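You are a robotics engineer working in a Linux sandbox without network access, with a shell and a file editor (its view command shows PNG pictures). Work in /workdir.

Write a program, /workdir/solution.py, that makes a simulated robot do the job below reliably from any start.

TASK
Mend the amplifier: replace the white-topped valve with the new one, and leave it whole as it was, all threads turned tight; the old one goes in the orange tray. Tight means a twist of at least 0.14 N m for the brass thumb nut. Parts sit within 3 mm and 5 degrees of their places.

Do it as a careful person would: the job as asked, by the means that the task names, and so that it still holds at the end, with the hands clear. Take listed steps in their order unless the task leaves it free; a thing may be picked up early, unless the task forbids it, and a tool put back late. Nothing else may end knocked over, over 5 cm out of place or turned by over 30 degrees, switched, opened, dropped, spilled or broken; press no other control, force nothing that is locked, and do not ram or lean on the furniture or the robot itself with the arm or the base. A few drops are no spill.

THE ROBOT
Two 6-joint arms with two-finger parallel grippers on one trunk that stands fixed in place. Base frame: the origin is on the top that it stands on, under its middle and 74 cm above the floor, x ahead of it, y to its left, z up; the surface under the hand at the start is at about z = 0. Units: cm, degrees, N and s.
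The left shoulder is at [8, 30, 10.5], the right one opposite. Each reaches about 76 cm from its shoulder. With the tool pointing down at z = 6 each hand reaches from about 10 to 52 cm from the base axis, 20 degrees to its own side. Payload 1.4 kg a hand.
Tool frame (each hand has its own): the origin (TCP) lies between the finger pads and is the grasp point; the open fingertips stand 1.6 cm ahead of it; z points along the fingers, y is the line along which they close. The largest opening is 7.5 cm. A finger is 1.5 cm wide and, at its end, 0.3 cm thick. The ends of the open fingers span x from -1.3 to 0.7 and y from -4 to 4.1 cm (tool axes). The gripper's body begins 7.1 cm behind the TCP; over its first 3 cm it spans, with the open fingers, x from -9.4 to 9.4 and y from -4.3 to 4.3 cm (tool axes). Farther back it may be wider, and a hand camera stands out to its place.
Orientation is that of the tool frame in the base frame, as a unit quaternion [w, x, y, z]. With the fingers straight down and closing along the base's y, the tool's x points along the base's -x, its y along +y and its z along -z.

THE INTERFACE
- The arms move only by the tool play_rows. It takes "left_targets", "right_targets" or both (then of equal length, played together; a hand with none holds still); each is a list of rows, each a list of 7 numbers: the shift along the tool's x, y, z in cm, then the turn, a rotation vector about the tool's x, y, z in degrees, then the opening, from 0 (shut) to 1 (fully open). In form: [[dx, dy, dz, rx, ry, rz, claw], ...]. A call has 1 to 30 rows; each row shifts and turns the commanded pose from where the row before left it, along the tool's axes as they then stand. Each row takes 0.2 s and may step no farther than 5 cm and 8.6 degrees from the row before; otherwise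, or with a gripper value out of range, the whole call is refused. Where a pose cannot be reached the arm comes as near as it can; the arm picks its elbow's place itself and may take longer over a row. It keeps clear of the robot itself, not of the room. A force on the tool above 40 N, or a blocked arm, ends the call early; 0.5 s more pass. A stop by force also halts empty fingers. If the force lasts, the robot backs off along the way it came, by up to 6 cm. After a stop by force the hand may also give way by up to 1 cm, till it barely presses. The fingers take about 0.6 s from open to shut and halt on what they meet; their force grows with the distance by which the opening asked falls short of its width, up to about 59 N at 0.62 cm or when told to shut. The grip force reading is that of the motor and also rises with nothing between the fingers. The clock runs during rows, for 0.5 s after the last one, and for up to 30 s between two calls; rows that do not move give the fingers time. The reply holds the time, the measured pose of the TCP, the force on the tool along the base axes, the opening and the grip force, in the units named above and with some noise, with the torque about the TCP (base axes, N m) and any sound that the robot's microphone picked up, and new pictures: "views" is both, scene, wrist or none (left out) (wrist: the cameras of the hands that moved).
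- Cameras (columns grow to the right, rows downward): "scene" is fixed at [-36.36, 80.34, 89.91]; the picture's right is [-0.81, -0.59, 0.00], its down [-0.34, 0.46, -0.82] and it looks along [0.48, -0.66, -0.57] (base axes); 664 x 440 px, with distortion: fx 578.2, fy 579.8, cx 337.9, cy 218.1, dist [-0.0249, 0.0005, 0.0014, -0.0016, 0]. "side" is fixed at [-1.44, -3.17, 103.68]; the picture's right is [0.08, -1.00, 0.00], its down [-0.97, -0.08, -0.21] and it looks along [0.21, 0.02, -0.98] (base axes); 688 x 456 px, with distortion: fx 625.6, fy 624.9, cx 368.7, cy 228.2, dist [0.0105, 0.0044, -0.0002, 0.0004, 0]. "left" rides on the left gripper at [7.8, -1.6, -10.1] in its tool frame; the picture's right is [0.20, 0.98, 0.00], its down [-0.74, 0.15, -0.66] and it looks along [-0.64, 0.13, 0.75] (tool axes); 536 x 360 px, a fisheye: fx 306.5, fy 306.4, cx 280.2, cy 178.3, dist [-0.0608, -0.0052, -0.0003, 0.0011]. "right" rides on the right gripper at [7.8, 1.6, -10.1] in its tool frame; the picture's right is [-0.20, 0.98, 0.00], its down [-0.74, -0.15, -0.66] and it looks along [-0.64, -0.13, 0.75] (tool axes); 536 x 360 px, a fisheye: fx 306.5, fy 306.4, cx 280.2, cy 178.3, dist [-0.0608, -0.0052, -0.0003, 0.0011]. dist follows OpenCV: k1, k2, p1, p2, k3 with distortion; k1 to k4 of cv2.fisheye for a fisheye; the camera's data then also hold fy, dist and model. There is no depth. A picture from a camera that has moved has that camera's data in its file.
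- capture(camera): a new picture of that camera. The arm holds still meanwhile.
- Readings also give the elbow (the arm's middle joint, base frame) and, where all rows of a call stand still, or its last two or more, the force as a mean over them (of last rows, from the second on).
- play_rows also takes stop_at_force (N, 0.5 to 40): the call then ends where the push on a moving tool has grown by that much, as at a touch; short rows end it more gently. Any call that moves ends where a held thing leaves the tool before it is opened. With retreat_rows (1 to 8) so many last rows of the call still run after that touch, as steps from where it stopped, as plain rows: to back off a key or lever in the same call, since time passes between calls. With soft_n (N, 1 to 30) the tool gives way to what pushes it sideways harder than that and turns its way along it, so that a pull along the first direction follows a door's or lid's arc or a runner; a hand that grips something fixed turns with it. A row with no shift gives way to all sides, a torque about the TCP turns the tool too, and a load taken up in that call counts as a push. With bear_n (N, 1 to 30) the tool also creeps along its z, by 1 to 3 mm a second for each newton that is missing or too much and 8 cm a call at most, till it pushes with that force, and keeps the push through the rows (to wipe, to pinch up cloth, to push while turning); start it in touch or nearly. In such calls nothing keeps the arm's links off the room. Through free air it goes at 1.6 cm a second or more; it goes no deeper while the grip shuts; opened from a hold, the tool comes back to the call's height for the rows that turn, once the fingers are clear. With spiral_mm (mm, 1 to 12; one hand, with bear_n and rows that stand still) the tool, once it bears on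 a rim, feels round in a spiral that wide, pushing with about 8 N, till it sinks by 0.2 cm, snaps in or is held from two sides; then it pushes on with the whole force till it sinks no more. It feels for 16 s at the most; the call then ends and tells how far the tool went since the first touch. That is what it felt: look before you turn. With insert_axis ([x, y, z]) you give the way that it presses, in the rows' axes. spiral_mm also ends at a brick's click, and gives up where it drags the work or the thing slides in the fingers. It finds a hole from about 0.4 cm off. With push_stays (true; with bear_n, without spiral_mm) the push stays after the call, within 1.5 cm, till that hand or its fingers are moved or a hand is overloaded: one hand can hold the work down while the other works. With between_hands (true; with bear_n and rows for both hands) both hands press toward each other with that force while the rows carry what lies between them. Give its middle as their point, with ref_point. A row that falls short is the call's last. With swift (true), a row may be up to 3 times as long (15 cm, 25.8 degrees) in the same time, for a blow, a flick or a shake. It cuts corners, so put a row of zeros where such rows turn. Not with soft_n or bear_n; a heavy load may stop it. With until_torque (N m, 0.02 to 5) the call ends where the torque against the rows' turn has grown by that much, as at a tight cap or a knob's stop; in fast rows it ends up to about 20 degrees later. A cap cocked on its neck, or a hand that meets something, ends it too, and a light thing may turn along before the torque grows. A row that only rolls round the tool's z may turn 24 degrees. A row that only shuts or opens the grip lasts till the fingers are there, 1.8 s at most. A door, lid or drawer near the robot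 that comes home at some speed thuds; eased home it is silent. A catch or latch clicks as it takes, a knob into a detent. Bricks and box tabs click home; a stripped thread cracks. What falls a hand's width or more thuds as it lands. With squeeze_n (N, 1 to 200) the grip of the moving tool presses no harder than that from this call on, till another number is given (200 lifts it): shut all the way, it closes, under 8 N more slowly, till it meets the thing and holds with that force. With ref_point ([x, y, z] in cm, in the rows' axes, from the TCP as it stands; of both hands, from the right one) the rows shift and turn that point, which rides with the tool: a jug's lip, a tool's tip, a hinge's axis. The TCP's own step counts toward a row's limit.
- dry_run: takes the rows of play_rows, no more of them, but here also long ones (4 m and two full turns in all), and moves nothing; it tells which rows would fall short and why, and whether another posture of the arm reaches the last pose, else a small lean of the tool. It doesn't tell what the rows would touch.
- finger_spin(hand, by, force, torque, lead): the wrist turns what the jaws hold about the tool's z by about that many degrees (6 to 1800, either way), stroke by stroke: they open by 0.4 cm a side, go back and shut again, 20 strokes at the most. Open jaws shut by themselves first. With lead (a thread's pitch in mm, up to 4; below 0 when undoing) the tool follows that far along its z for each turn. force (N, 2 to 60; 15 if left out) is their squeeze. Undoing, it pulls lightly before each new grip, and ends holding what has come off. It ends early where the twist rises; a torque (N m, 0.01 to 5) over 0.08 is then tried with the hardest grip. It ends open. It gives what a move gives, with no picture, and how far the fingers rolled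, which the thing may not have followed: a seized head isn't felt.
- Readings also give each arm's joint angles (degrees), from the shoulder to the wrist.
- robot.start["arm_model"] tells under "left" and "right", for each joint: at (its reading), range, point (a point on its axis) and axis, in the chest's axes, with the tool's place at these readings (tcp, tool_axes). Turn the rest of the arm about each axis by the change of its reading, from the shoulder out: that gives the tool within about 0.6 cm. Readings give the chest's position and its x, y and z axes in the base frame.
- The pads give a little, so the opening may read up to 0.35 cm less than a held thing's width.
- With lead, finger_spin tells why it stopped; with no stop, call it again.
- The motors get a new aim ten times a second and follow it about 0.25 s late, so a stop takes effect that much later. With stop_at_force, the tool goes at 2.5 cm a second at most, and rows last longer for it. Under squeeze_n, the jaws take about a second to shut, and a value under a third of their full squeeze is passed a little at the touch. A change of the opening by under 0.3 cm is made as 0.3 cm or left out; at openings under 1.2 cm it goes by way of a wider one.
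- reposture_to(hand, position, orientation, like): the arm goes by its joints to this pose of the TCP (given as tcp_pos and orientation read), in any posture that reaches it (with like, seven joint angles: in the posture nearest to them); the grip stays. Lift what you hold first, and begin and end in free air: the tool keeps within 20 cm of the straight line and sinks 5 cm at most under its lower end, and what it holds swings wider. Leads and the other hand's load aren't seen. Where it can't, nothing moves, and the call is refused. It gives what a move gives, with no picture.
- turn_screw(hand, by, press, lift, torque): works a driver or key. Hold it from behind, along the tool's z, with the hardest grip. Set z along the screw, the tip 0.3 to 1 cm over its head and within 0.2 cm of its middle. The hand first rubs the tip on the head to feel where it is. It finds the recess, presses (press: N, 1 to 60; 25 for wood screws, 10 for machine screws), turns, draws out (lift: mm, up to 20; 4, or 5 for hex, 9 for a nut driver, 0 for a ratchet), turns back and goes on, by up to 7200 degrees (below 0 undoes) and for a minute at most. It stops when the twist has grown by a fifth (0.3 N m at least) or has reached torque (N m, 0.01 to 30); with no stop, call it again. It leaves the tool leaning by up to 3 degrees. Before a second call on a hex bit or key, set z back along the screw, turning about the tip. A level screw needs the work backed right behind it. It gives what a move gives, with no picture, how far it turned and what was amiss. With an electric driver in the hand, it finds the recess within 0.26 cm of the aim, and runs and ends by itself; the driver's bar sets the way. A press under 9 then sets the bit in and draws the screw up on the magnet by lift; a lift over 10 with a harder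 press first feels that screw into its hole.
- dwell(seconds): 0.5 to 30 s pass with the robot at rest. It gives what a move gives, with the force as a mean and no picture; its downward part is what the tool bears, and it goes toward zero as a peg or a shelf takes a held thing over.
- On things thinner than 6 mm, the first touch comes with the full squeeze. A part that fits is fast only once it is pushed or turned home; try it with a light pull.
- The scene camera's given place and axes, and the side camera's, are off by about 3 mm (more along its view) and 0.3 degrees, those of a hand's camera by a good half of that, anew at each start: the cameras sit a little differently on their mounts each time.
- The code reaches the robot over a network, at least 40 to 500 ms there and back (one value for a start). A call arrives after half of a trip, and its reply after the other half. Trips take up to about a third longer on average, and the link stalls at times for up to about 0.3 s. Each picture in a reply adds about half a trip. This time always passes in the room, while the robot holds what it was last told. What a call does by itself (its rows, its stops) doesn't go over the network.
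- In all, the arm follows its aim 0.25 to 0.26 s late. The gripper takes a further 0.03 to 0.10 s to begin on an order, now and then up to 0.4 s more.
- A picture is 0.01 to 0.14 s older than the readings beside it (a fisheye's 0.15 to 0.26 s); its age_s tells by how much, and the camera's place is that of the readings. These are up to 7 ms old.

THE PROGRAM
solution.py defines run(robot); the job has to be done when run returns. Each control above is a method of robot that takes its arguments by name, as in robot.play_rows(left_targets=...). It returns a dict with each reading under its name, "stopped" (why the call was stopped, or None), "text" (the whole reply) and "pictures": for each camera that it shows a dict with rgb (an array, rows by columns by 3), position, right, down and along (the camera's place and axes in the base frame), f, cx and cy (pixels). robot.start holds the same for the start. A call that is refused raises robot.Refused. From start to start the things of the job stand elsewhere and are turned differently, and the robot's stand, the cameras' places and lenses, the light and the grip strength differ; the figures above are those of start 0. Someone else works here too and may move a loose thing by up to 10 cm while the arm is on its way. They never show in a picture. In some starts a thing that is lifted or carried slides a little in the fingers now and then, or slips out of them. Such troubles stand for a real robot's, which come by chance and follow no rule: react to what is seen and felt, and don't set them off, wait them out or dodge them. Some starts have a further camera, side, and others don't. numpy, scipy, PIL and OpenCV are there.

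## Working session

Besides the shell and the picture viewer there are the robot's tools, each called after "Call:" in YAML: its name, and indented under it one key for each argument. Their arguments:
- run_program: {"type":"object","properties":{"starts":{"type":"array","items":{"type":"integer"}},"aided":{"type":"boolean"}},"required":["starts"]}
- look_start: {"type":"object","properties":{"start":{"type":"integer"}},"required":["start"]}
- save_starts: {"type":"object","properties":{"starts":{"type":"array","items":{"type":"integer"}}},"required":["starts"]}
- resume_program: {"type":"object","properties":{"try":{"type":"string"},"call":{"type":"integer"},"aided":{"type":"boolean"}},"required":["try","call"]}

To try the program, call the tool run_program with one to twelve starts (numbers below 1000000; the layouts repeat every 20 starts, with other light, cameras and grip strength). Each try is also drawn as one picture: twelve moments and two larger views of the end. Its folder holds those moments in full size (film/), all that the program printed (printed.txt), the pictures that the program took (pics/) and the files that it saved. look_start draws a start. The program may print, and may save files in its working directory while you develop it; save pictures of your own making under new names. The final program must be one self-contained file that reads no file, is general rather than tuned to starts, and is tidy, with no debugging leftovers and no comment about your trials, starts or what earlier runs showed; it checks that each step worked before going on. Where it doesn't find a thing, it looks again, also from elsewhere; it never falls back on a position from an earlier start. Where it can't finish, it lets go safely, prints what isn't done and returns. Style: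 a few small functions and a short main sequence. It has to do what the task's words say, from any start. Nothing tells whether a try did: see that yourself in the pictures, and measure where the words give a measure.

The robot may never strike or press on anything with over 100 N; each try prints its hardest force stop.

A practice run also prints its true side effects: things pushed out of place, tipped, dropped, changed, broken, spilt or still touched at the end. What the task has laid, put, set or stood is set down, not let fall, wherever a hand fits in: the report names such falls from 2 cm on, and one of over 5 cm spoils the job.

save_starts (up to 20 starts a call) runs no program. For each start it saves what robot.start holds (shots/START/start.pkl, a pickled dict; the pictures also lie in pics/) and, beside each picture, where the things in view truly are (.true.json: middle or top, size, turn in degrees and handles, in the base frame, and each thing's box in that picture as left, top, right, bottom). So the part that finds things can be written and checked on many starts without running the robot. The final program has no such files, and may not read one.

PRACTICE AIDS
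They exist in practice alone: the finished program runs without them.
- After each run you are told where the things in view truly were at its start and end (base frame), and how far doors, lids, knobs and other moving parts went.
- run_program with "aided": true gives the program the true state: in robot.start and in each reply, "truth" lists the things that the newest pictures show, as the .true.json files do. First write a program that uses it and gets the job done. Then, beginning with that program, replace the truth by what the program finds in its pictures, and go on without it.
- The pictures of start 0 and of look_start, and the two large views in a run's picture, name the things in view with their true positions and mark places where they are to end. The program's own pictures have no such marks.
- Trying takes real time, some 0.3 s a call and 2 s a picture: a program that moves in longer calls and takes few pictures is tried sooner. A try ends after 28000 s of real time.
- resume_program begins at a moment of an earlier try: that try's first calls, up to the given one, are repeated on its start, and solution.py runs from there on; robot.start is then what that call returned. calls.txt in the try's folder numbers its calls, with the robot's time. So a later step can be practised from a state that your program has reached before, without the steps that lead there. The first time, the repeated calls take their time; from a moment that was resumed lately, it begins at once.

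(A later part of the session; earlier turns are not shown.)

View /workdir/v/scene0.png

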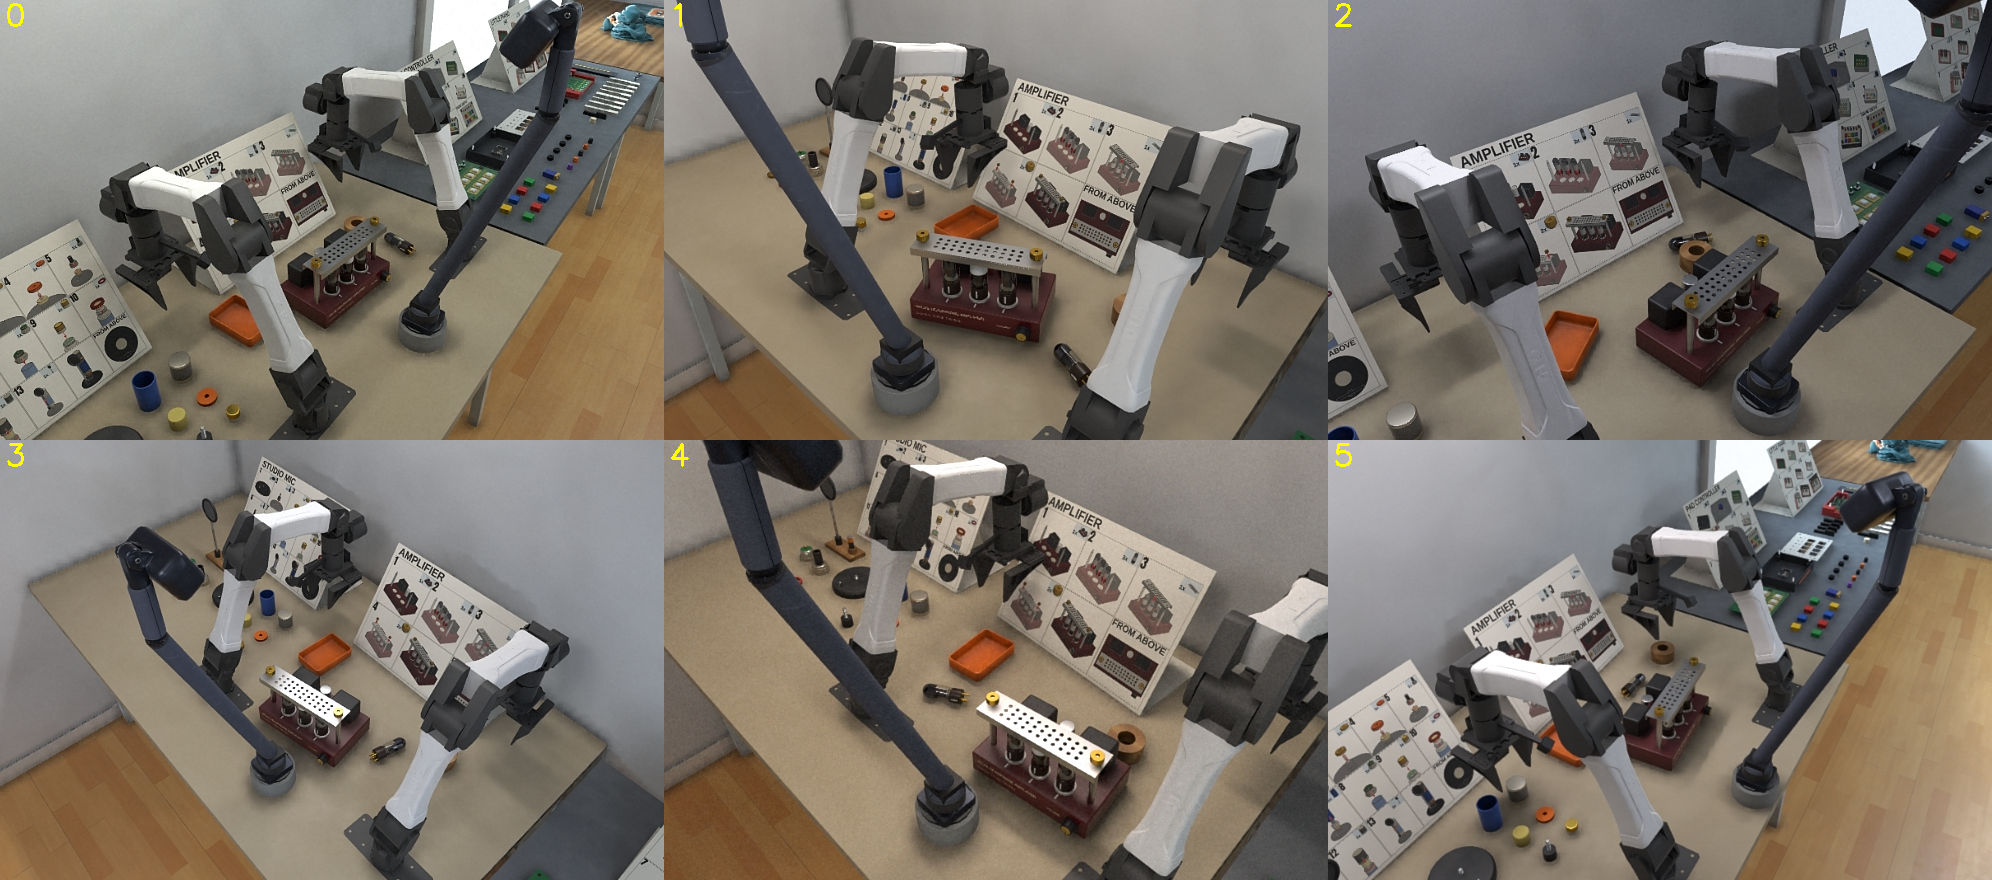

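View /workdir/v/z.png

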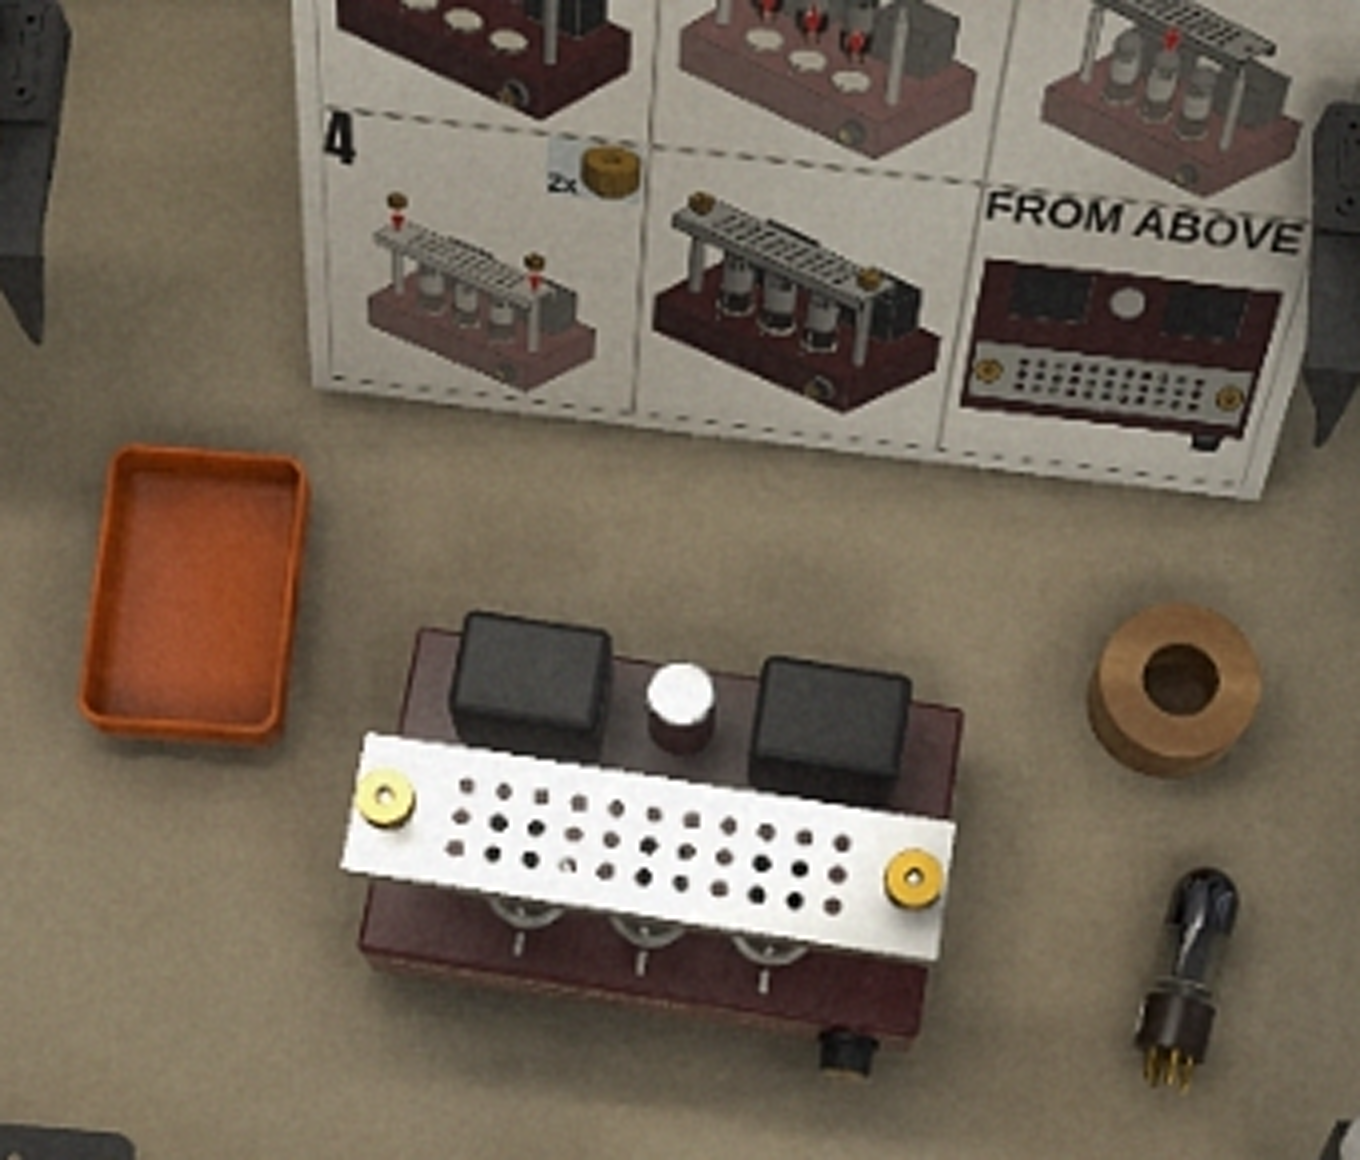

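```bash
mkdir -p /workdir/dev; cd /workdir/dev; cat > base0.py <<'E'
import pickle, time
import numpy as np, cv2
from scipy.spatial.transform import Rotation as Rot
from scipy.optimize import least_squares
np.set_printoptions(precision=2, suppress=True, linewidth=200)

def pose(R=None, p=(0,0,0)):
    T=np.eye(4)
    if R is not None: T[:3,:3]=R
    T[:3,3]=p
    return T
def inv(T): return pose(T[:3,:3].T,-T[:3,:3].T@T[:3,3])
def rot(v): return cv2.Rodrigues(np.radians(np.asarray(v,float)))[0]
def rotvec(R): return np.degrees(Rot.from_matrix(R).as_rotvec())
def unit(v): return np.asarray(v,float)/np.linalg.norm(v)
def read_pose(r,h):
    w,x,y,z=r[h+'_orientation']
    return pose(Rot.from_quat([x,y,z,w]).as_matrix(), r[h+'_tcp_pos'])
J=[0,1,3,4,5,6]
class Kin:
    def __init__(s,start,h):
        m=start['arm_model'][h]
        C=np.array(start['chest axes']).T; c=np.array(start['chest position'])
        s.at=np.array(m['at'])[J]; s.lo,s.hi=np.array(m['range'])[J].T
        s.pt=np.array(m['point'])[J]@C.T+c
        s.ax=np.array([unit(a) for a in np.array(m['axis'])[J]])@C.T
        s.T0=pose(Rot.from_matrix(C@np.array(m['tool_axes']).T).as_matrix(),C@m['tcp']+c)
    def fk(s,q,jac=False):
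        T=np.eye(4); A=[];P=[]
        for a,p,d in zip(s.ax,s.pt,q-s.at):
            A.append(T[:3,:3]@a);P.append(T[:3,:3]@p+T[:3,3])
            R=rot(a*d); T=T@pose(R,p-R@p)
        T=T@s.T0
        if not jac: return T
        A=np.array(A);P=np.array(P)
        return T,np.vstack([np.radians(np.cross(A,T[:3,3]-P)).T,A.T])
    def ik(s,T,q0,margin=0,w=0.3):
        q=np.array(q0,float); W=np.array([1,1,1,w,w,w])
        for i in range(60):
            F,Jm=s.fk(q,True)
            e=np.r_[T[:3,3]-F[:3,3],rotvec(T[:3,:3]@F[:3,:3].T)]*W
            Jm=Jm*W[:,None]
            d=np.linalg.solve(Jm.T@Jm+1e-4*np.eye(6),Jm.T@e)
            stuck=((q>=s.hi-margin)&(d>0))|((q<=s.lo+margin)&(d<0))
            if stuck.any():
                Jm[:,stuck]=0; d=np.linalg.solve(Jm.T@Jm+1e-4*np.eye(6),Jm.T@e)
            d*=min(1,20/(abs(d).max()+1e-9))
            q=np.clip(q+d,s.lo+margin,s.hi-margin)
            if abs(d).max()<1e-3: break
        return q,np.linalg.norm(e)
def cam_pose(p): return pose(Rot.from_matrix(np.array([p['right'],p['down'],p['along']]).T).as_matrix(),p['position'])
LOG=[]
class Arm:
    def __init__(s,robot,h):
        s.robot=robot;s.h=h;s.kin=Kin(robot.start,h);s.r=robot.start
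        s.cmd=read_pose(s.r,h); s.claw=min(1,s.r[h+'_gripper_width']/7.5)
    @property
    def q(s): return np.array(s.r[s.h+'_joint angles'])[J]
    @property
    def T(s): return read_pose(s.r,s.h)
    def call(s,name,**k):
        s.r=getattr(s.robot,name)(**k); LOG.append((name,k,s.r,s.h,s.cmd.copy())); return s.r
    def play(s,Ts,claw=None,**k):
        if claw is not None: s.claw=claw
        while len(Ts):
            rows=[]
            for T in Ts[:30]:
                D=inv(s.cmd)@T; rows.append([*map(float,D[:3,3]),*map(float,rotvec(D[:3,:3])),float(s.claw)]); s.cmd=T
            Ts=Ts[30:]
            kk=dict(k)
            if len(Ts): kk.pop('views',None)
            s.call('play_rows',**{s.h+'_targets':rows},**kk)
            if s.r['stopped']: print('STOP',s.r['stopped']); break
        return s.r
    def line(s,T,step=2.5,turn=7,hold=0,**k):
        v=rotvec(T[:3,:3]@s.cmd[:3,:3].T); d=T[:3,3]-s.cmd[:3,3]
        n=int(max(1,np.ceil(np.linalg.norm(v)/turn),np.ceil(np.linalg.norm(d)/step)))
        return s.play([pose(rot(v*i/n)@s.cmd[:3,:3],s.cmd[:3,3]+d*i/n) for i in range(1,n+1)]+[T]*hold,**k)
    def joints(s,q,hold=0,**k):
        q0=s.kin.ik(s.cmd,s.q)[0]; q=np.array(q,float)
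        for n in range(1,200):
            Ts=[s.kin.fk(q0+(q-q0)*i/n) for i in range(1,n+1)]
            Ds=[inv(a)@b for a,b in zip([s.cmd]+Ts,Ts)]
            if all(np.linalg.norm(D[:3,3])<3.5 and np.linalg.norm(rotvec(D[:3,:3]))<8 for D in Ds): break
        return s.play(Ts+[Ts[-1]]*hold,**k)
    def show(s,tag=''):
        print(tag,s.h,'t',s.r['time'],'cmd',s.cmd[:3,3],'err',s.T[:3,3]-s.cmd[:3,3],rotvec(s.T[:3,:3]@s.cmd[:3,:3].T),'q',s.q,'F',s.r[s.h+'_force'],'w',s.r[s.h+'_gripper_width'])
def save(): pickle.dump(LOG,open('log.pkl','wb'))
def look_q(kin,mount,target,dist,direction,zmin=20,q0=None):
    best=None
    for roll in (-90,0,90):
        def f(q):
            T=kin.fk(q); C=T@mount; d=np.array(target)-C[:3,3]; n=np.linalg.norm(d)
            low=min((T@np.array([x,y,z,1]))[2] for x,y,z in [(0,4,1.6),(0,-4,1.6),(9.4,4.3,-7.1),(9.4,-4.3,-7.1),(-9.4,4.3,-7.1),(-9.4,-4.3,-7.1)])
            return np.r_[30*(d/n-C[:3,2]),0.5*(n-dist),15*(d/n-unit(direction)),5*min(0,low-zmin)]
        g=kin.at.copy(); g[5]=roll
        b=kin.pt[0]; g[0]=np.degrees(np.arctan2(target[1]-b[1],target[0]-b[0]))*kin.ax[0][2]; g[1]=0;g[2]=90;g[3]=70
        r=least_squares(f,g,bounds=(kin.lo+2,kin.hi-2),max_nfev=60)
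        if best is None or r.cost<best.cost: best=r
    return best.x,best.cost
E
cat > e1.py <<'E'
def run(robot):
    R=Arm(robot,'right'); L=Arm(robot,'left')
    try:
        R.play([R.cmd]*2); R.show('zero'); print(R.r['text']); print(R.r.keys())
        R.play([R.cmd]*2); R.show('zero')
        R.line(pose(p=(-8,0,2))@R.cmd); R.show('mv')
        R.play([R.cmd]*2); R.show('zero')
        for d in ((0.1,0,0),)*5+((-0.1,0,0),)*10+((0,0.1,0),)*5+((0,-.1,0),)*10+((0,0,-.2),)*8+((0,0,.2),)*8:
            R.line(pose(p=d)@R.cmd); R.show('small')
        for A in (R,L):
            A.mount=inv(read_pose(robot.start,A.h))@cam_pose(robot.start['pictures'][A.h]); print(A.mount)
            A.joints([0,-10,80,80,90,0]); A.show('up')
        for A,tg,dist,dr,zmin in [(R,(19.4,-23.1,1.5),14,(0.3,0,-1),4),(R,(19.4,-23.1,1.5),14,(1,0,-.8),4),(R,(19.4,-23.1,1.5),14,(0,1,-1),4),(R,(31.7,-22,3),14,(0,0.3,-1),5),
                               (R,None,0,0,0),(R,(21,-1,10),25,(0,0.1,-1),20),(R,(21,-1,10),25,(1,0.5,-1),20),(R,(21,-1,10),25,(-.6,0.5,-1),20),(R,(19.2,-10.3,15.5),15,(0,1,-1),18.5),(R,None,0,0,0)]:
            if tg is None: A.joints([0,-10,80,80,90,0]); continue
            q,c=look_q(A.kin,A.mount,tg,dist,dr,zmin); print(q,c)
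            A.joints(q,hold=2,views='both'); A.show('look')
    finally: save()
E
cat base0.py e1.py > ../solution.py; cd ..; python3 - <<'E'
exec(open('solution.py').read())
s=pickle.load(open('shots/0/start.pkl','rb'))
k=Kin(s,'right');m=inv(read_pose(s,'right'))@cam_pose(s['pictures']['right'])
for tg,dist,dr,zmin in [((19.4,-23.1,1.5),14,(0.3,0,-1),4),((19.4,-23.1,1.5),14,(1,0,-.8),4),((19.4,-23.1,1.5),14,(0,1,-1),4),((31.7,-22,3),14,(0,0.3,-1),5),((21,-1,10),25,(0,0.1,-1),20),((21,-1,10),25,(1,0.5,-1),20),((21,-1,10),25,(-.6,0.5,-1),20),((19.2,-10.3,15.5),15,(0,1,-1),18.5)]:
    q,c=look_q(k,m,tg,dist,dr,zmin);T=k.fk(q);print(q,round(c,2),T[:3,3],T[:3,2],(T@m)[:3,3])
E
```

```text
[ 28.81   7.62 123.49  74.83  89.23   1.59] 1.19 [ 17.6  -23.22   5.41] [-0.39 -0.2  -0.9 ] [ 14.67 -23.03  17.88]
[ 36.01 -37.14 144.56  64.38  94.04  26.03] 4.06 [ 14.25 -23.06   5.5 ] [ 0.16  0.03 -0.99] [  4.89 -23.13  14.25]
[ 24.92 -29.53 141.75  66.97  86.92 -75.38] 3.13 [ 19.35 -27.5    5.52] [-0.01  0.05 -1.  ] [ 19.35 -35.91  15.18]
[ 38.4    4.13 123.18  58.02 115.65 -77.82] 0.83 [ 31.84 -23.66   6.41] [ 0.2  -0.39 -0.9 ] [ 31.64 -26.55  18.88]
[ 86.84   2.63  95.44  82.16 130.26 -92.43] 0.0 [21.65 -2.4  22.13] [ 0.65 -0.04 -0.76] [21.   -3.49 34.88]
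[70.06 -8.08 89.75 86.   85.42 46.49] 4.34 [ 9.86 -6.12 22.31] [-0.    0.23 -0.97] [  2.22 -10.15  31.76]
[  56.4     1.4    83.4    86.     95.23 -107.65] 1.38 [28.22 -6.84 22.03] [ 0.16  0.08 -0.98] [ 33.48 -11.33  32.82]
[ 64.89 -19.6  102.78  86.    99.4  -53.61] 4.43 [ 19.49 -15.84  20.93] [ 0.23  0.1  -0.97] [ 19.48 -24.37  30.49]
```

Call:
run_program:
  starts: [0]
  aided: true

```text
start 0: the program ran to its end; ended at 68 s after 62 calls; force stops 0; side effects: va guard is still touched; picture: runs/002_start0/film.png
truly, at the start (base frame, cm): valve amplifier middle [23.2, -0.9, 8.0], turned -94.0 degrees; valve guard middle [20.0, -0.7, 14.1], turned -94.0 degrees; valve middle [20.4, 4.3, 8.8], turned -94.0 degrees; valve middle [19.4, -23.1, 1.5], turned -98.0 degrees; valve middle [19.6, -5.7, 8.8], turned -94.0 degrees; brass thumb nut middle [20.7, 9.0, 15.5], turned -94.0 degrees; brass thumb nut middle [19.2, -10.3, 15.5], turned -94.0 degrees; white-topped valve middle [20.0, -0.7, 8.8], turned -94.0 degrees; orange tray top [32.7, 20.0, 0.4], turned -90.0 degrees; microphone grille middle [32.7, 37.0, 2.4], turned -90.0 degrees; valve holder middle [31.7, -22.0, 1.7], turned 90.0 degrees; orange tray middle [32.7, 20.0, 1.4], turned -90.0 degrees; blue microphone sleeve middle [32.7, 45.0, 3.3], turned -90.0 degrees; orange rubber damper middle [24.7, 38.0, 0.4], turned -90.0 degrees; yellow foam liner middle [24.7, 45.0, 1.5], turned -90.0 degrees; microphone capsule middle [17.7, 38.0, 1.1], turned -90.0 degrees
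truly, at the end (base frame, cm): valve amplifier middle [23.2, -0.9, 8.0], turned -94.0 degrees; valve guard middle [20.0, -0.7, 14.1], turned -94.0 degrees; valve middle [20.4, 4.3, 8.8], turned -94.0 degrees; valve middle [19.4, -23.1, 1.5], turned -98.0 degrees; valve middle [19.6, -5.7, 8.8], turned -94.0 degrees; brass thumb nut middle [20.7, 9.0, 15.5], turned -94.0 degrees; brass thumb nut middle [19.3, -10.4, 15.5], turned -94.0 degrees; white-topped valve middle [20.0, -0.7, 8.8], turned -94.0 degrees; orange tray top [32.7, 20.0, 0.4], turned -90.0 degrees; valve amplifier volume knob middle [14.8, -9.1, 2.7], turned to 0.0 degrees (shut -135.0, open 135.0); microphone grille middle [32.7, 37.0, 2.4], turned -90.0 degrees; valve holder middle [31.7, -22.0, 1.7], turned 90.0 degrees; orange tray middle [32.7, 20.0, 1.4], turned -90.0 degrees; blue microphone sleeve middle [32.7, 45.0, 3.3], turned -90.0 degrees; orange rubber damper middle [24.7, 38.0, 0.4], turned -90.0 degrees; yellow foam liner middle [24.7, 45.0, 1.5], turned -90.0 degrees
truly, parts that move: valve amplifier volume knob turns from -135 (shut) to 135 (open) degrees: 0 at the start, 0 to 0 on the way, 0 at the end
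3.6 81.4 89.5  0.1] F [-2.2, 1.4, -3.6] w 7.5
small right t 45.6 cmd [ 31.16 -29.96  14.82] err [-0.02  0.08 -0.44] [-0.    0.57 -0.11] q [-0.1  6.9 93.3 81.7 89.5  0.1] F [-0.7, 0.8, -2.6] w 7.5
[[ -0.2   -0.74  -0.64   7.73]
 [  0.98  -0.15  -0.13   1.51]
 [ -0.    -0.66   0.76 -10.11]
 [  0.     0.     0.     1.  ]]
up right t 47.3 cmd [ 32.58 -30.    27.51] err [ 0.07  0.05 -0.36] [ 0.36  1.04 -0.02] q [-0.1 -9.3 80.  80.3 89.7  0. ] F [3.2, 1.3, 3.5] w 7.5
[[  0.2   -0.74  -0.64   7.78]
 [  0.98   0.15   0.13  -1.62]
 [ -0.    -0.65   0.76 -10.13]
 [  0.     0.     0.     1.  ]]
up left t 49.0 cmd [32.59 30.   27.51] err [ 0.06 -0.22  0.05] [-0.44  0.57 -0.12] q [ 0.2 -9.2 78.9 80.9 89.6  0.2] F [2.7, -0.2, 6.1] w 7.5
[ 28.81   7.62 123.49  74.83  89.23   1.59] 1.1868052386392465
look right t 52.2 cmd [ 17.6  -23.22   5.41] err [ 0.2  -0.23  0.33] [ 0.06 -0.38  0.15] q [ 28.2   7.  123.1  75.5  89.6   0.9] F [0.1, -0.9, 2.2] w 7.5
[ 36.01 -37.14 144.56  64.38  94.04  26.03] 4.0618571133218815
look right t 54.6 cmd [ 14.25 -23.06   5.5 ] err [0.05 0.16 0.31] [0.42 0.53 0.38] q [ 35.7 -36.6 143.7  64.9  93.3  25.4] F [2.7, 0.4, 2.3] w 7.5
[ 24.92 -29.53 141.75  66.97  86.92 -75.38] 3.134058741722484
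look right t 56.0 cmd [ 19.35 -27.5    5.52] err [-4.96  3.85  0.18] [  4.35  -3.5  -82.86] q [ 34.9 -36.5 143.9  64.9  93.1  17.4] F [-0.6, 3.9, 1.7] w 7.5
[ 38.4    4.13 123.18  58.02 115.65 -77.82] 0.8257862199309929
look right t 57.1 cmd [ 31.84 -23.66   6.41] err [-17.43  -0.    -0.71] [ 35.76 -15.7  -96.51] q [ 34.9 -36.5 143.9  64.9  93.2  17.4] F [-0.1, 2.5, 1.6] w 7.5
[ 86.84   2.63  95.44  82.16 130.26 -92.43] 4.718029851905916e-23
look right t 60.2 cmd [21.65 -2.4  22.13] err [-10.02 -18.38 -18.14] [  54.44   12.27 -128.88] q [ 58.8 -28.2 144.7  61.5  94.7  17.9] F [-0.2, -5.6, -2.0] w 7.5
[70.06 -8.08 89.75 86.   85.42 46.49] 4.33599984965285
look right t 62.2 cmd [ 9.86 -6.12 22.31] err [  0.84 -11.08 -18.51] [ -6.33 -10.15 -14.85] q [ 65.9 -34.6 147.4  57.3  99.1  54.7] F [2.6, 1.5, 1.6] w 7.5
[  56.4     1.4    83.4    86.     95.23 -107.65] 1.3778402827524818
look right t 63.9 cmd [28.22 -6.84 22.03] err [-15.29 -12.68 -18.32] [  25.2     6.97 -125.99] q [ 61.5 -33.4 147.2  56.3 100.3  25.9] F [-4.2, -0.5, -1.1] w 7.5
[ 64.89 -19.6  102.78  86.    99.4  -53.61] 4.426196531140291
look right t 66.5 cmd [ 19.49 -15.84  20.93] err [-10.05   5.86 -16.27] [  17.31    3.07 -125.8 ] q [ 75.5  -9.  129.9  62.4  99.2  85.9] F [-6.3, -8.0, -3.9] w 7.47
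```

```bash
cd /workdir; ls runs/002_start0 runs/002_start0/*/; head -c 9000 runs/002_start0/printed.txt | cut -c1-170 | head -64; head -3 runs/002_start0/calls.txt | cut -c1-400
```

```text
runs/002_start0:
calls.txt
film
film.png
log.pkl
pics
printed.txt
solution.py

runs/002_start0/film/:
00_0s.png
01_11s.png
02_16s.png
03_27s.png
04_38s.png
05_43s.png
06_52s.png
07_55s.png
08_57s.png
09_62s.png
10_64s.png
11_68s.png

runs/002_start0/pics/:
000_left.json
000_left.png
000_right.json
000_right.png
000_scene.json
000_scene.png
000_side.json
000_side.png
062_right.json
062_right.png
062_scene.json
062_scene.png
063_right.json
063_right.png
063_scene.json
063_scene.png
064_right.json
064_right.png
064_scene.json
064_scene.png
065_right.json
065_right.png
065_scene.json
065_scene.png
067_right.json
067_right.png
067_scene.json
067_scene.png
068_right.json
068_right.png
068_scene.json
068_scene.png
069_right.json
069_right.png
069_scene.json
069_scene.png
070_right.json
070_right.png
070_scene.json
070_scene.png
zero right t 1.1 cmd [ 39.66 -29.46  12.82] err [0. 0. 0.] [0. 0. 0.] q [ 0.6 26.  72.1 83.4 89.4  0.6] F [0.2, -0.3, 0.6] w 7.5
time: 1.1
left_tcp_pos: [39.85, 29.42, 12.59]
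left_orientation: [-0.002, -0.001, 1.0, -0.007]
left_force: [0.4, -0.2, 0.4]
left_mean force: [-0.26, 0.05, 0.11]
left_moment: [-0.01, -0.01, 0.02]
left_gripper_width: 7.5
left_grasp_force: 0.1
left_joint angles: [0.5, 25.2, 0.0, 73.5, 81.6, 89.2, 0.6]
left_elbow: [19.31, 29.91, 34.39]
right_tcp_pos: [39.66, -29.46, 12.82]
right_orientation: [-0.012, 0.001, 1.0, 0.004]
right_force: [0.2, -0.3, 0.6]
right_mean force: [0.01, 0.07, 0.03]
right_moment: [0.02, 0.03, -0.01]
right_gripper_width: 7.5
right_grasp_force: 0.0
right_joint angles: [0.6, 26.0, 0.0, 72.1, 83.4, 89.4, 0.6]
right_elbow: [19.61, -29.9, 34.2]
right joints allow a turn about the tool's z of: [120.0, -120.0]
chest position: [0.0, 0.0, 10.5]
chest axes: [[1.0, 0.0, 0.0], [0.0, 1.0, 0.0], [0.0, 0.0, 1.0]]
dict_keys(['stopped', 'text', 'time', 'left_tcp_pos', 'left_orientation', 'left_force', 'left_mean force', 'left_moment', 'left_gripper_width', 'left_grasp_force', 'left_
zero right t 2.1 cmd [ 39.66 -29.46  12.82] err [0. 0. 0.] [0. 0. 0.] q [ 0.6 26.  72.1 83.4 89.4  0.6] F [-0.2, -0.2, 1.0] w 7.5
mv right t 3.6 cmd [ 31.66 -29.46  14.82] err [ 0.47 -0.08 -0.11] [-0.   -0.23 -0.  ] q [ 0.5  8.4 90.8 81.9 89.4  0.6] F [7.3, 0.6, 3.4] w 7.5
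zero right t 4.7 cmd [ 31.66 -29.46  14.82] err [ 0.4  -0.08 -0.16] [ 0.   -0.12  0.11] q [ 0.6  8.4 91.  81.9 89.4  0.6] F [4.7, 0.6, 1.4] w 7.5
small right t 5.6 cmd [ 31.76 -29.46  14.82] err [ 0.3  -0.07 -0.16] [ 0.   -0.    0.11] q [ 0.6  8.4 90.9 82.  89.4  0.6] F [0.0, -1.0, -1.1] w 7.5
small right t 6.5 cmd [ 31.86 -29.46  14.82] err [ 0.2  -0.03 -0.16] [ 0.   -0.    0.23] q [ 0.7  8.4 90.9 82.  89.4  0.6] F [-1.7, -0.1, -2.3] w 7.5
small right t 7.4 cmd [ 31.96 -29.46  14.82] err [ 0.11 -0.06 -0.15] [ 0.   -0.12  0.11] q [ 0.6  8.4 90.9 82.  89.4  0.6] F [-0.2, 0.8, -0.8] w 7.5
small right t 8.2 cmd [ 32.06 -29.46  14.82] err [ 0.01 -0.07 -0.14] [ 0.   -0.12  0.11] q [ 0.6  8.4 90.8 82.  89.4  0.6] F [-2.6, -0.2, -2.2] w 7.5
small right t 9.1 cmd [ 32.16 -29.46  14.82] err [-0.06 -0.03 -0.12] [ 0.   -0.12  0.11] q [ 0.6  8.5 90.7 82.1 89.4  0.6] F [-3.9, -0.9, -4.1] w 7.5
small right t 10.0 cmd [ 32.06 -29.46  14.82] err [ 0.05 -0.05 -0.12] [ 0.   -0.23  0.11] q [ 0.6  8.5 90.7 82.  89.4  0.6] F [-2.8, -0.2, -1.5] w 7.5
small right t 10.9 cmd [ 31.96 -29.46  14.82] err [ 0.15 -0.04 -0.12] [ 0.   -0.23  0.11] q [ 0.6  8.4 90.8 82.  89.4  0.6] F [1.4, 0.6, -0.7] w 7.5
small right t 11.8 cmd [ 31.86 -29.46  14.82] err [ 0.18 -0.02 -0.1 ] [ 0.   -0.    0.11] q [ 0.6  8.4 90.8 82.2 89.4  0.6] F [2.1, -1.0, 0.1] w 7.5
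small right t 12.7 cmd [ 31.76 -29.46  14.82] err [ 0.28 -0.01 -0.11] [ 0.   -0.12  0.11] q [ 0.7  8.4 90.8 82.1 89.4  0.6] F [3.0, -0.6, 1.2] w 7.5
small right t 13.6 cmd [ 31.66 -29.46  14.82] err [ 0.35 -0.04 -0.13] [ 0.   -0.    0.11] q [ 0.6  8.4 90.9 82.1 89.4  0.6] F [4.6, 0.2, 1.9] w 7.5
small right t 14.5 cmd [ 31.56 -29.46  14.82] err [ 0.43 -0.03 -0.09] [ 0.   -0.12  0.11] q [ 0.6  8.3 90.9 82.1 89.4  0.6] F [4.8, -0.3, 3.3] w 7.5
small right t 15.4 cmd [ 31.46 -29.46  14.82] err [ 0.4  -0.05 -0.07] [ 0.   -0.12  0.11] q [ 0.6  8.  91.2 82.1 89.4  0.6] F [4.8, 0.9, 1.7] w 7.5
small right t 16.3 cmd [ 31.36 -29.46  14.82] err [ 0.35 -0.06 -0.14] [0.   0.11 0.12] q [ 0.6  7.7 91.7 82.1 89.4  0.6] F [3.7, -0.8, 2.3] w 7.5
small right t 17.2 cmd [ 31.26 -29.46  14.82] err [ 0.34 -0.03 -0.12] [ 0.   -0.    0.23] q [ 0.7  7.5 91.8 82.1 89.4  0.6] F [4.9, -0.5, 1.8] w 7.5
small right t 18.1 cmd [ 31.16 -29.46  14.82] err [ 0.25 -0.05 -0.13] [0.   0.23 0.12] q [ 0.6  7.2 92.3 82.  89.4  0.6] F [2.9, 0.1, 2.0] w 7.5
small right t 19.0 cmd [ 31.16 -29.36  14.82] err [ 0.24 -0.12 -0.12] [0.   0.23 0.23] q [ 0.7  7.2 92.3 82.1 89.4  0.6] F [4.2, -0.1, 1.7] w 7.5
small right t 19.9 cmd [ 31.16 -29.26  14.82] err [ 0.24 -0.19 -0.16] [0.   0.23 0.12] q [ 0.8  7.2 92.3 82.1 89.4  0.7] F [3.6, 0.3, -0.1] w 7.5
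small right t 20.8 cmd [ 31.16 -29.16  14.82] err [ 0.24 -0.24 -0.16] [0.   0.23 0.12] q [ 0.8  7.2 92.3 82.1 89.4  0.8] F [3.1, -1.3, 0.8] w 7.5
small right t 21.7 cmd [ 31.16 -29.06  14.82] err [ 0.23 -0.2  -0.14] [0.   0.23 0.23] q [ 1.1  7.2 92.3 82.1 89.4  1.1] F [2.8, -1.0, 1.2] w 7.5
small right t 22.5 cmd [ 31.16 -28.96  14.82] err [ 0.18 -0.22 -0.17] [0.   0.34 0.23] q [ 1.3  7.2 92.4 82.1 89.4  1.2] F [-1.2, 0.2, -1.3] w 7.5
small right t 23.4 cmd [ 31.16 -29.06  14.82] err [ 0.19 -0.12 -0.17] [0.   0.23 0.23] q [ 1.3  7.1 92.4 82.1 89.4  1.3] F [2.3, -0.4, 0.1] w 7.5
small right t 24.3 cmd [ 31.16 -29.16  14.82] err [ 0.19 -0.04 -0.17] [0.   0.34 0.12] q [ 1.3  7.2 92.4 82.1 89.4  1.2] F [3.0, -0.8, 0.0] w 7.5
small right t 25.2 cmd [ 31.16 -29.26  14.82] err [ 0.19  0.01 -0.18] [0.   0.23 0.  ] q [ 1.1  7.2 92.4 82.1 89.4  1.2] F [1.3, 0.9, -0.8] w 7.5
small right t 26.1 cmd [ 31.16 -29.36  14.82] err [ 0.19  0.09 -0.18] [-0.    0.23 -0.11] q [ 1.   7.1 92.4 82.1 89.4  1.2] F [3.0, 1.2, -0.3] w 7.5
small right t 27.0 cmd [ 31.16 -29.46  14.82] err [ 0.2   0.15 -0.15] [-0.    0.23 -0.11] q [ 1.   7.2 92.4 82.1 89.4  1.1] F [0.2, 1.0, -1.0] w 7.5
small right t 27.8 cmd [ 31.16 -29.56  14.82] err [ 0.19  0.15 -0.16] [-0.    0.23 -0.11] q [ 0.8  7.1 92.4 82.1 89.4  1. ] F [1.3, 1.5, 0.8] w 7.5
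small right t 28.7 cmd [ 31.16 -29.66  14.82] err [ 0.2   0.14 -0.17] [-0.    0.23 -0.11] q [ 0.6  7.1 92.4 82.1 89.4  0.8] F [2.5, 1.1, -0.2] w 7.5
small right t 29.6 cmd [ 31.16 -29.76  14.82] err [ 0.17  0.15 -0.17] [-0.    0.23 -0.11] q [ 0.4  7.1 92.4 82.1 89.4  0.6] F [2.0, 1.1, -0.4] w 7.5
small right t 30.5 cmd [ 31.16 -29.86  14.82] err [ 0.21  0.16 -0.15] [-0.    0.23 -0.11] q [ 0.3  7.1 92.4 82.1 89.5  0.4] F [1.9, 1.2, 0.2] w 7.5
small right t 31.4 cmd [ 31.16 -29.96  14.82] err [ 0.18  0.14 -0.16] [-0.    0.23 -0.11] q [ 0.   7.1 92.4 82.1 89.5  0.2] F [2.0, 1.2, 0.3] w 7.5
small right t 32.3 cmd [ 31.16 -29.96  14.62] err [0.2  0.14 0.03] [-0.    0.23 -0.11] q [ 0.   7.1 92.4 82.  89.5  0.2] F [2.7, 0.8, 2.1] w 7.5
small right t 33.2 cmd [ 31.16 -29.96  14.42] err [0.06 0.15 0.02] [-0.    0.57 -0.11] q [ 0.   7.1 93.  81.8 89.5  0.2] F [3.2, 0.6, 2.1] w 7.5
small right t 34.1 cmd [ 31.16 -29.96  14.22] err [ 0.01  0.15 -0.  ] [-0.    0.69 -0.11] q [ 0.   7.1 93.5 81.4 89.5  0.2] F [6.3, 0.5, 3.1] w 7.5
small right t 35.0 cmd [ 31.16 -29.96  14.02] err [ 0.02  0.13 -0.05] [-0.    0.69 -0.11] q [ 0.   7.1 94.2 80.9 89.5  0.2] F [4.7, 0.4, 2.1] w 7.5
small right t 35.8 cmd [ 31.16 -29.96  13.82] err [-0.03  0.12 -0.03] [-0.    0.8  -0.11] q [ 0.   7.1 94.6 80.5 89.5  0.2] F [4.1, 1.4, 2.9] w 7.5
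small right t 36.7 cmd [ 31.16 -29.96  13.62] err [-0.06  0.12 -0.03] [-0.    0.92 -0.11] q [ 0.   7.  95.1 80.1 89.5  0.2] F [4.9, 0.6, 1.9] w 7.5
small right t 37.6 cmd [ 31.16 -29.96  13.42] err [-0.05  0.08 -0.07] [-0.    0.8  -0.11] q [-0.1  7.  95.7 79.6 89.5  0.1] F [4.2, 1.4, 2.8] w 7.5
1 1.1 s play_rows
2 2.1 s play_rows
3 3.6 s play_rows
```

```bash
cd /workdir; python3 - <<'E'
import pickle,cv2,numpy as np
L=pickle.load(open('runs/002_start0/log.pkl','rb'))
std=None
for i,(n,k,r,h,c) in enumerate(L):
    keys=set(r)
    if std is None: std=keys; print(std)
    if i>52:
        print(i,len(k[h+'_targets']),r['stopped'],{a:r[a] for a in keys-std if a not in('truth',)},[l for l in r['text'].split('\n') if not l.startswith(('left_','right_','chest'))])
ims=[cv2.imread(f'runs/002_start0/pics/{n:03d}_right.png') for n in (62,63)]
cv2.imwrite('v/z.png',cv2.resize(np.hstack(ims),None,fx=1.8,fy=1.8,interpolation=cv2.INTER_CUBIC))
E
```

```text
{'right_tcp_pos', 'left_force', 'left_elbow', 'right_moment', 'stopped', 'left_orientation', 'right_gripper_width', 'right_joint angles', 'truth', "right joints allow a turn about the tool's z of", 'right_elbow', 'chest position', 'left_gripper_width', 'left_grasp_force', 'right_grasp_force', 'right_orientation', 'chest axes', 'left_tcp_pos', 'time', 'left_mean force', 'left_joint angles', 'pictures', 'left_moment', 'text', 'right_mean force', 'right_force'}
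53 7 None {} ['time: 54.6', "right joints allow a turn about the tool's z of: [10.0, -10.0]"]
54 14 None {'right hand out of reach, approached as far as the arm can': "row 2 (row 2: the arm would meet the robot's body; short by 0.6 cm and 8.0 degrees)"} ['time: 56.0', "right hand out of reach, approached as far as the arm can: row 2 (row 2: the arm would meet the robot's body; short by 0.6 cm and 8.0 degrees)", "right joints allow a turn about the tool's z of: [20.0, 0.0]"]
55 7 None {'right hand out of reach, approached as far as the arm can': "row 1 (row 1: the arm would meet the robot's body; short by 2.5 cm and 7.0 degrees)"} ['time: 57.1', "right hand out of reach, approached as far as the arm can: row 1 (row 1: the arm would meet the robot's body; short by 2.5 cm and 7.0 degrees)", "right joints allow a turn about the tool's z of: [20.0, 0.0]"]
56 17 None {'right hand out of reach, approached as far as the arm can': "row 2 (row 2: the arm would meet the robot's body; short by 1.0 cm and 7.0 degrees)"} ['time: 58.5', "right hand out of reach, approached as far as the arm can: row 2 (row 2: the arm would meet the robot's body; short by 1.0 cm and 7.0 degrees)", "right joints allow a turn about the tool's z of: [0.0, -10.0]"]
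57 26 None {'right hand out of reach, approached as far as the arm can': "row 5 (row 5: the arm would meet the robot's body; short by 0.4 cm and 3.0 degrees)"} ['time: 60.2', "right hand out of reach, approached as far as the arm can: row 5 (row 5: the arm would meet the robot's body; short by 0.4 cm and 3.0 degrees)", "right joints allow a turn about the tool's z of: [30.0, 0.0]"]
58 23 None {'right hand out of reach, approached as far as the arm can': "row 5 (row 5: the arm would meet the robot's body; short by 0.6 cm and 6.0 degrees)"} ['time: 62.2', "right hand out of reach, approached as far as the arm can: row 5 (row 5: the arm would meet the robot's body; short by 0.6 cm and 6.0 degrees)", "right joints allow a turn about the tool's z of: [0.0, -40.0]"]
59 20 None {'right hand out of reach, approached as far as the arm can': "row 4 (row 4: the arm would meet the robot's body; short by 0.9 cm and 6.0 degrees)"} ['time: 63.9', "right hand out of reach, approached as far as the arm can: row 4 (row 4: the arm would meet the robot's body; short by 0.9 cm and 6.0 degrees)", "right joints allow a turn about the tool's z of: [30.0, 0.0]"]
60 8 None {} ['time: 66.5', "right joints allow a turn about the tool's z of: [30.0, -100.0]"]
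61 15 None {'right hand out of reach, approached as far as the arm can': "row 2 (row 2: the arm would meet the robot's body; short by 0.9 cm and 6.0 degrees)"} ['time: 67.8', "right hand out of reach, approached as far as the arm can: row 2 (row 2: the arm would meet the robot's body; short by 0.9 cm and 6.0 degrees)", "right joints allow a turn about the tool's z of: [0.0, -100.0]"]
```

View /workdir/v/z.png

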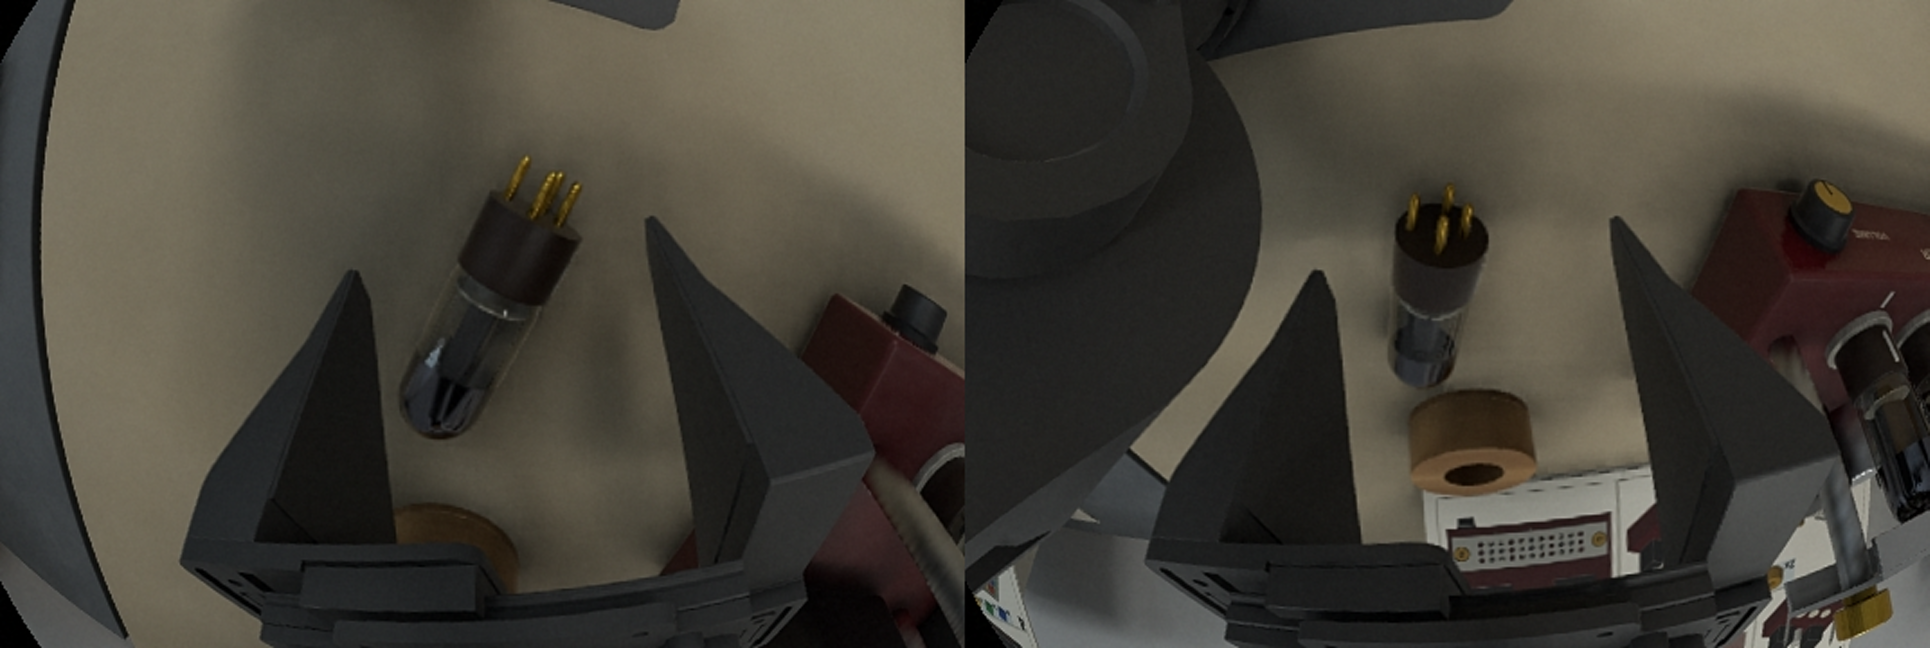

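```bash
cd /workdir/dev; python3 - <<'E'
s=open('base0.py').read()
s=s.replace("""            if s.r['stopped']: print('STOP',s.r['stopped']); break
""","""            if s.r['stopped']: print('STOP',s.r['stopped']); break
            if 'out of reach' in s.r['text']: raise RuntimeError(notes(s.r))
""").replace("LOG=[]\n","LOG=[]\ndef notes(r): return [l for l in r['text'].split('\\n') if not l.startswith(('left_','right_','chest','time')) and 'joints allow' not in l]\n")
open('base0.py','w').write(s)
E
cat > e1.py <<'E'
def run(robot):
    R=Arm(robot,'right'); L=Arm(robot,'left')
    try:
        for A in (R,L):
            A.mount=inv(read_pose(robot.start,A.h))@cam_pose(robot.start['pictures'][A.h])
            A.line(pose(p=(-8,0,2))@A.cmd)
            A.joints([0,-10,80,80,90,0])
        amp=[t for t in robot.start['truth'] if t['name']=='valve guard'][0]; c=np.array(amp['centre'])
        for A,sg in ((R,1),(L,-1)):
          for tg,dist,dr,zmin in [((1,0,-3),25,(0,0.1,-1),20),((1,0,-3),32,(0.3,0.4,-1),20),((0,0,-3),25,(.6,0.6,-1),20),((0,0,-3),25,(-.6,0.5,-1),20),((0,-5,0),18,(-.3,0,-1),19.5),((0,-9.7,1),15,(0,1,-1),18.5),((0,-9.7,1),15,(0.6,.6,-1),18.5),((0,-9.7,1),14,(0,0,-1),18.5)]:
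            q,cc=look_q(A.kin,A.mount,c+np.array(tg)*(1,sg,1),dist,np.array(dr)*(1,sg,1),zmin)
            A.joints(q,hold=2,views='wrist'); A.show('look')
          A.joints([0,-10,80,80,90,0])
        A=R
        A.joints([0,0,95,82,90,0])
        for w in (0.75,0.5,0.4,0.28,0,1):
            A.play([A.cmd]*4,claw=w,views='wrist'); print(w,A.r['right_gripper_width'],A.r['right_grasp_force'])
        print(robot.dry_run(right_targets=[[0,0,0,0,0,170,1]]))
        print(robot.dry_run(right_targets=[[0,0,1,0,0,0,1]]))
        T=pose(p=(0.5,0,0))@A.cmd; x,y,z,w=Rot.from_matrix(T[:3,:3]).as_quat()
        A.show()
        A.call('reposture_to',hand='right',position=list(T[:3,3]),orientation=[w,x,y,z],like=A.r['right_joint angles']); A.cmd=T; A.show(); print(notes(A.r))
    finally: save()
E
cat base0.py e1.py > ../solution.py
```

```text
(no output)
```

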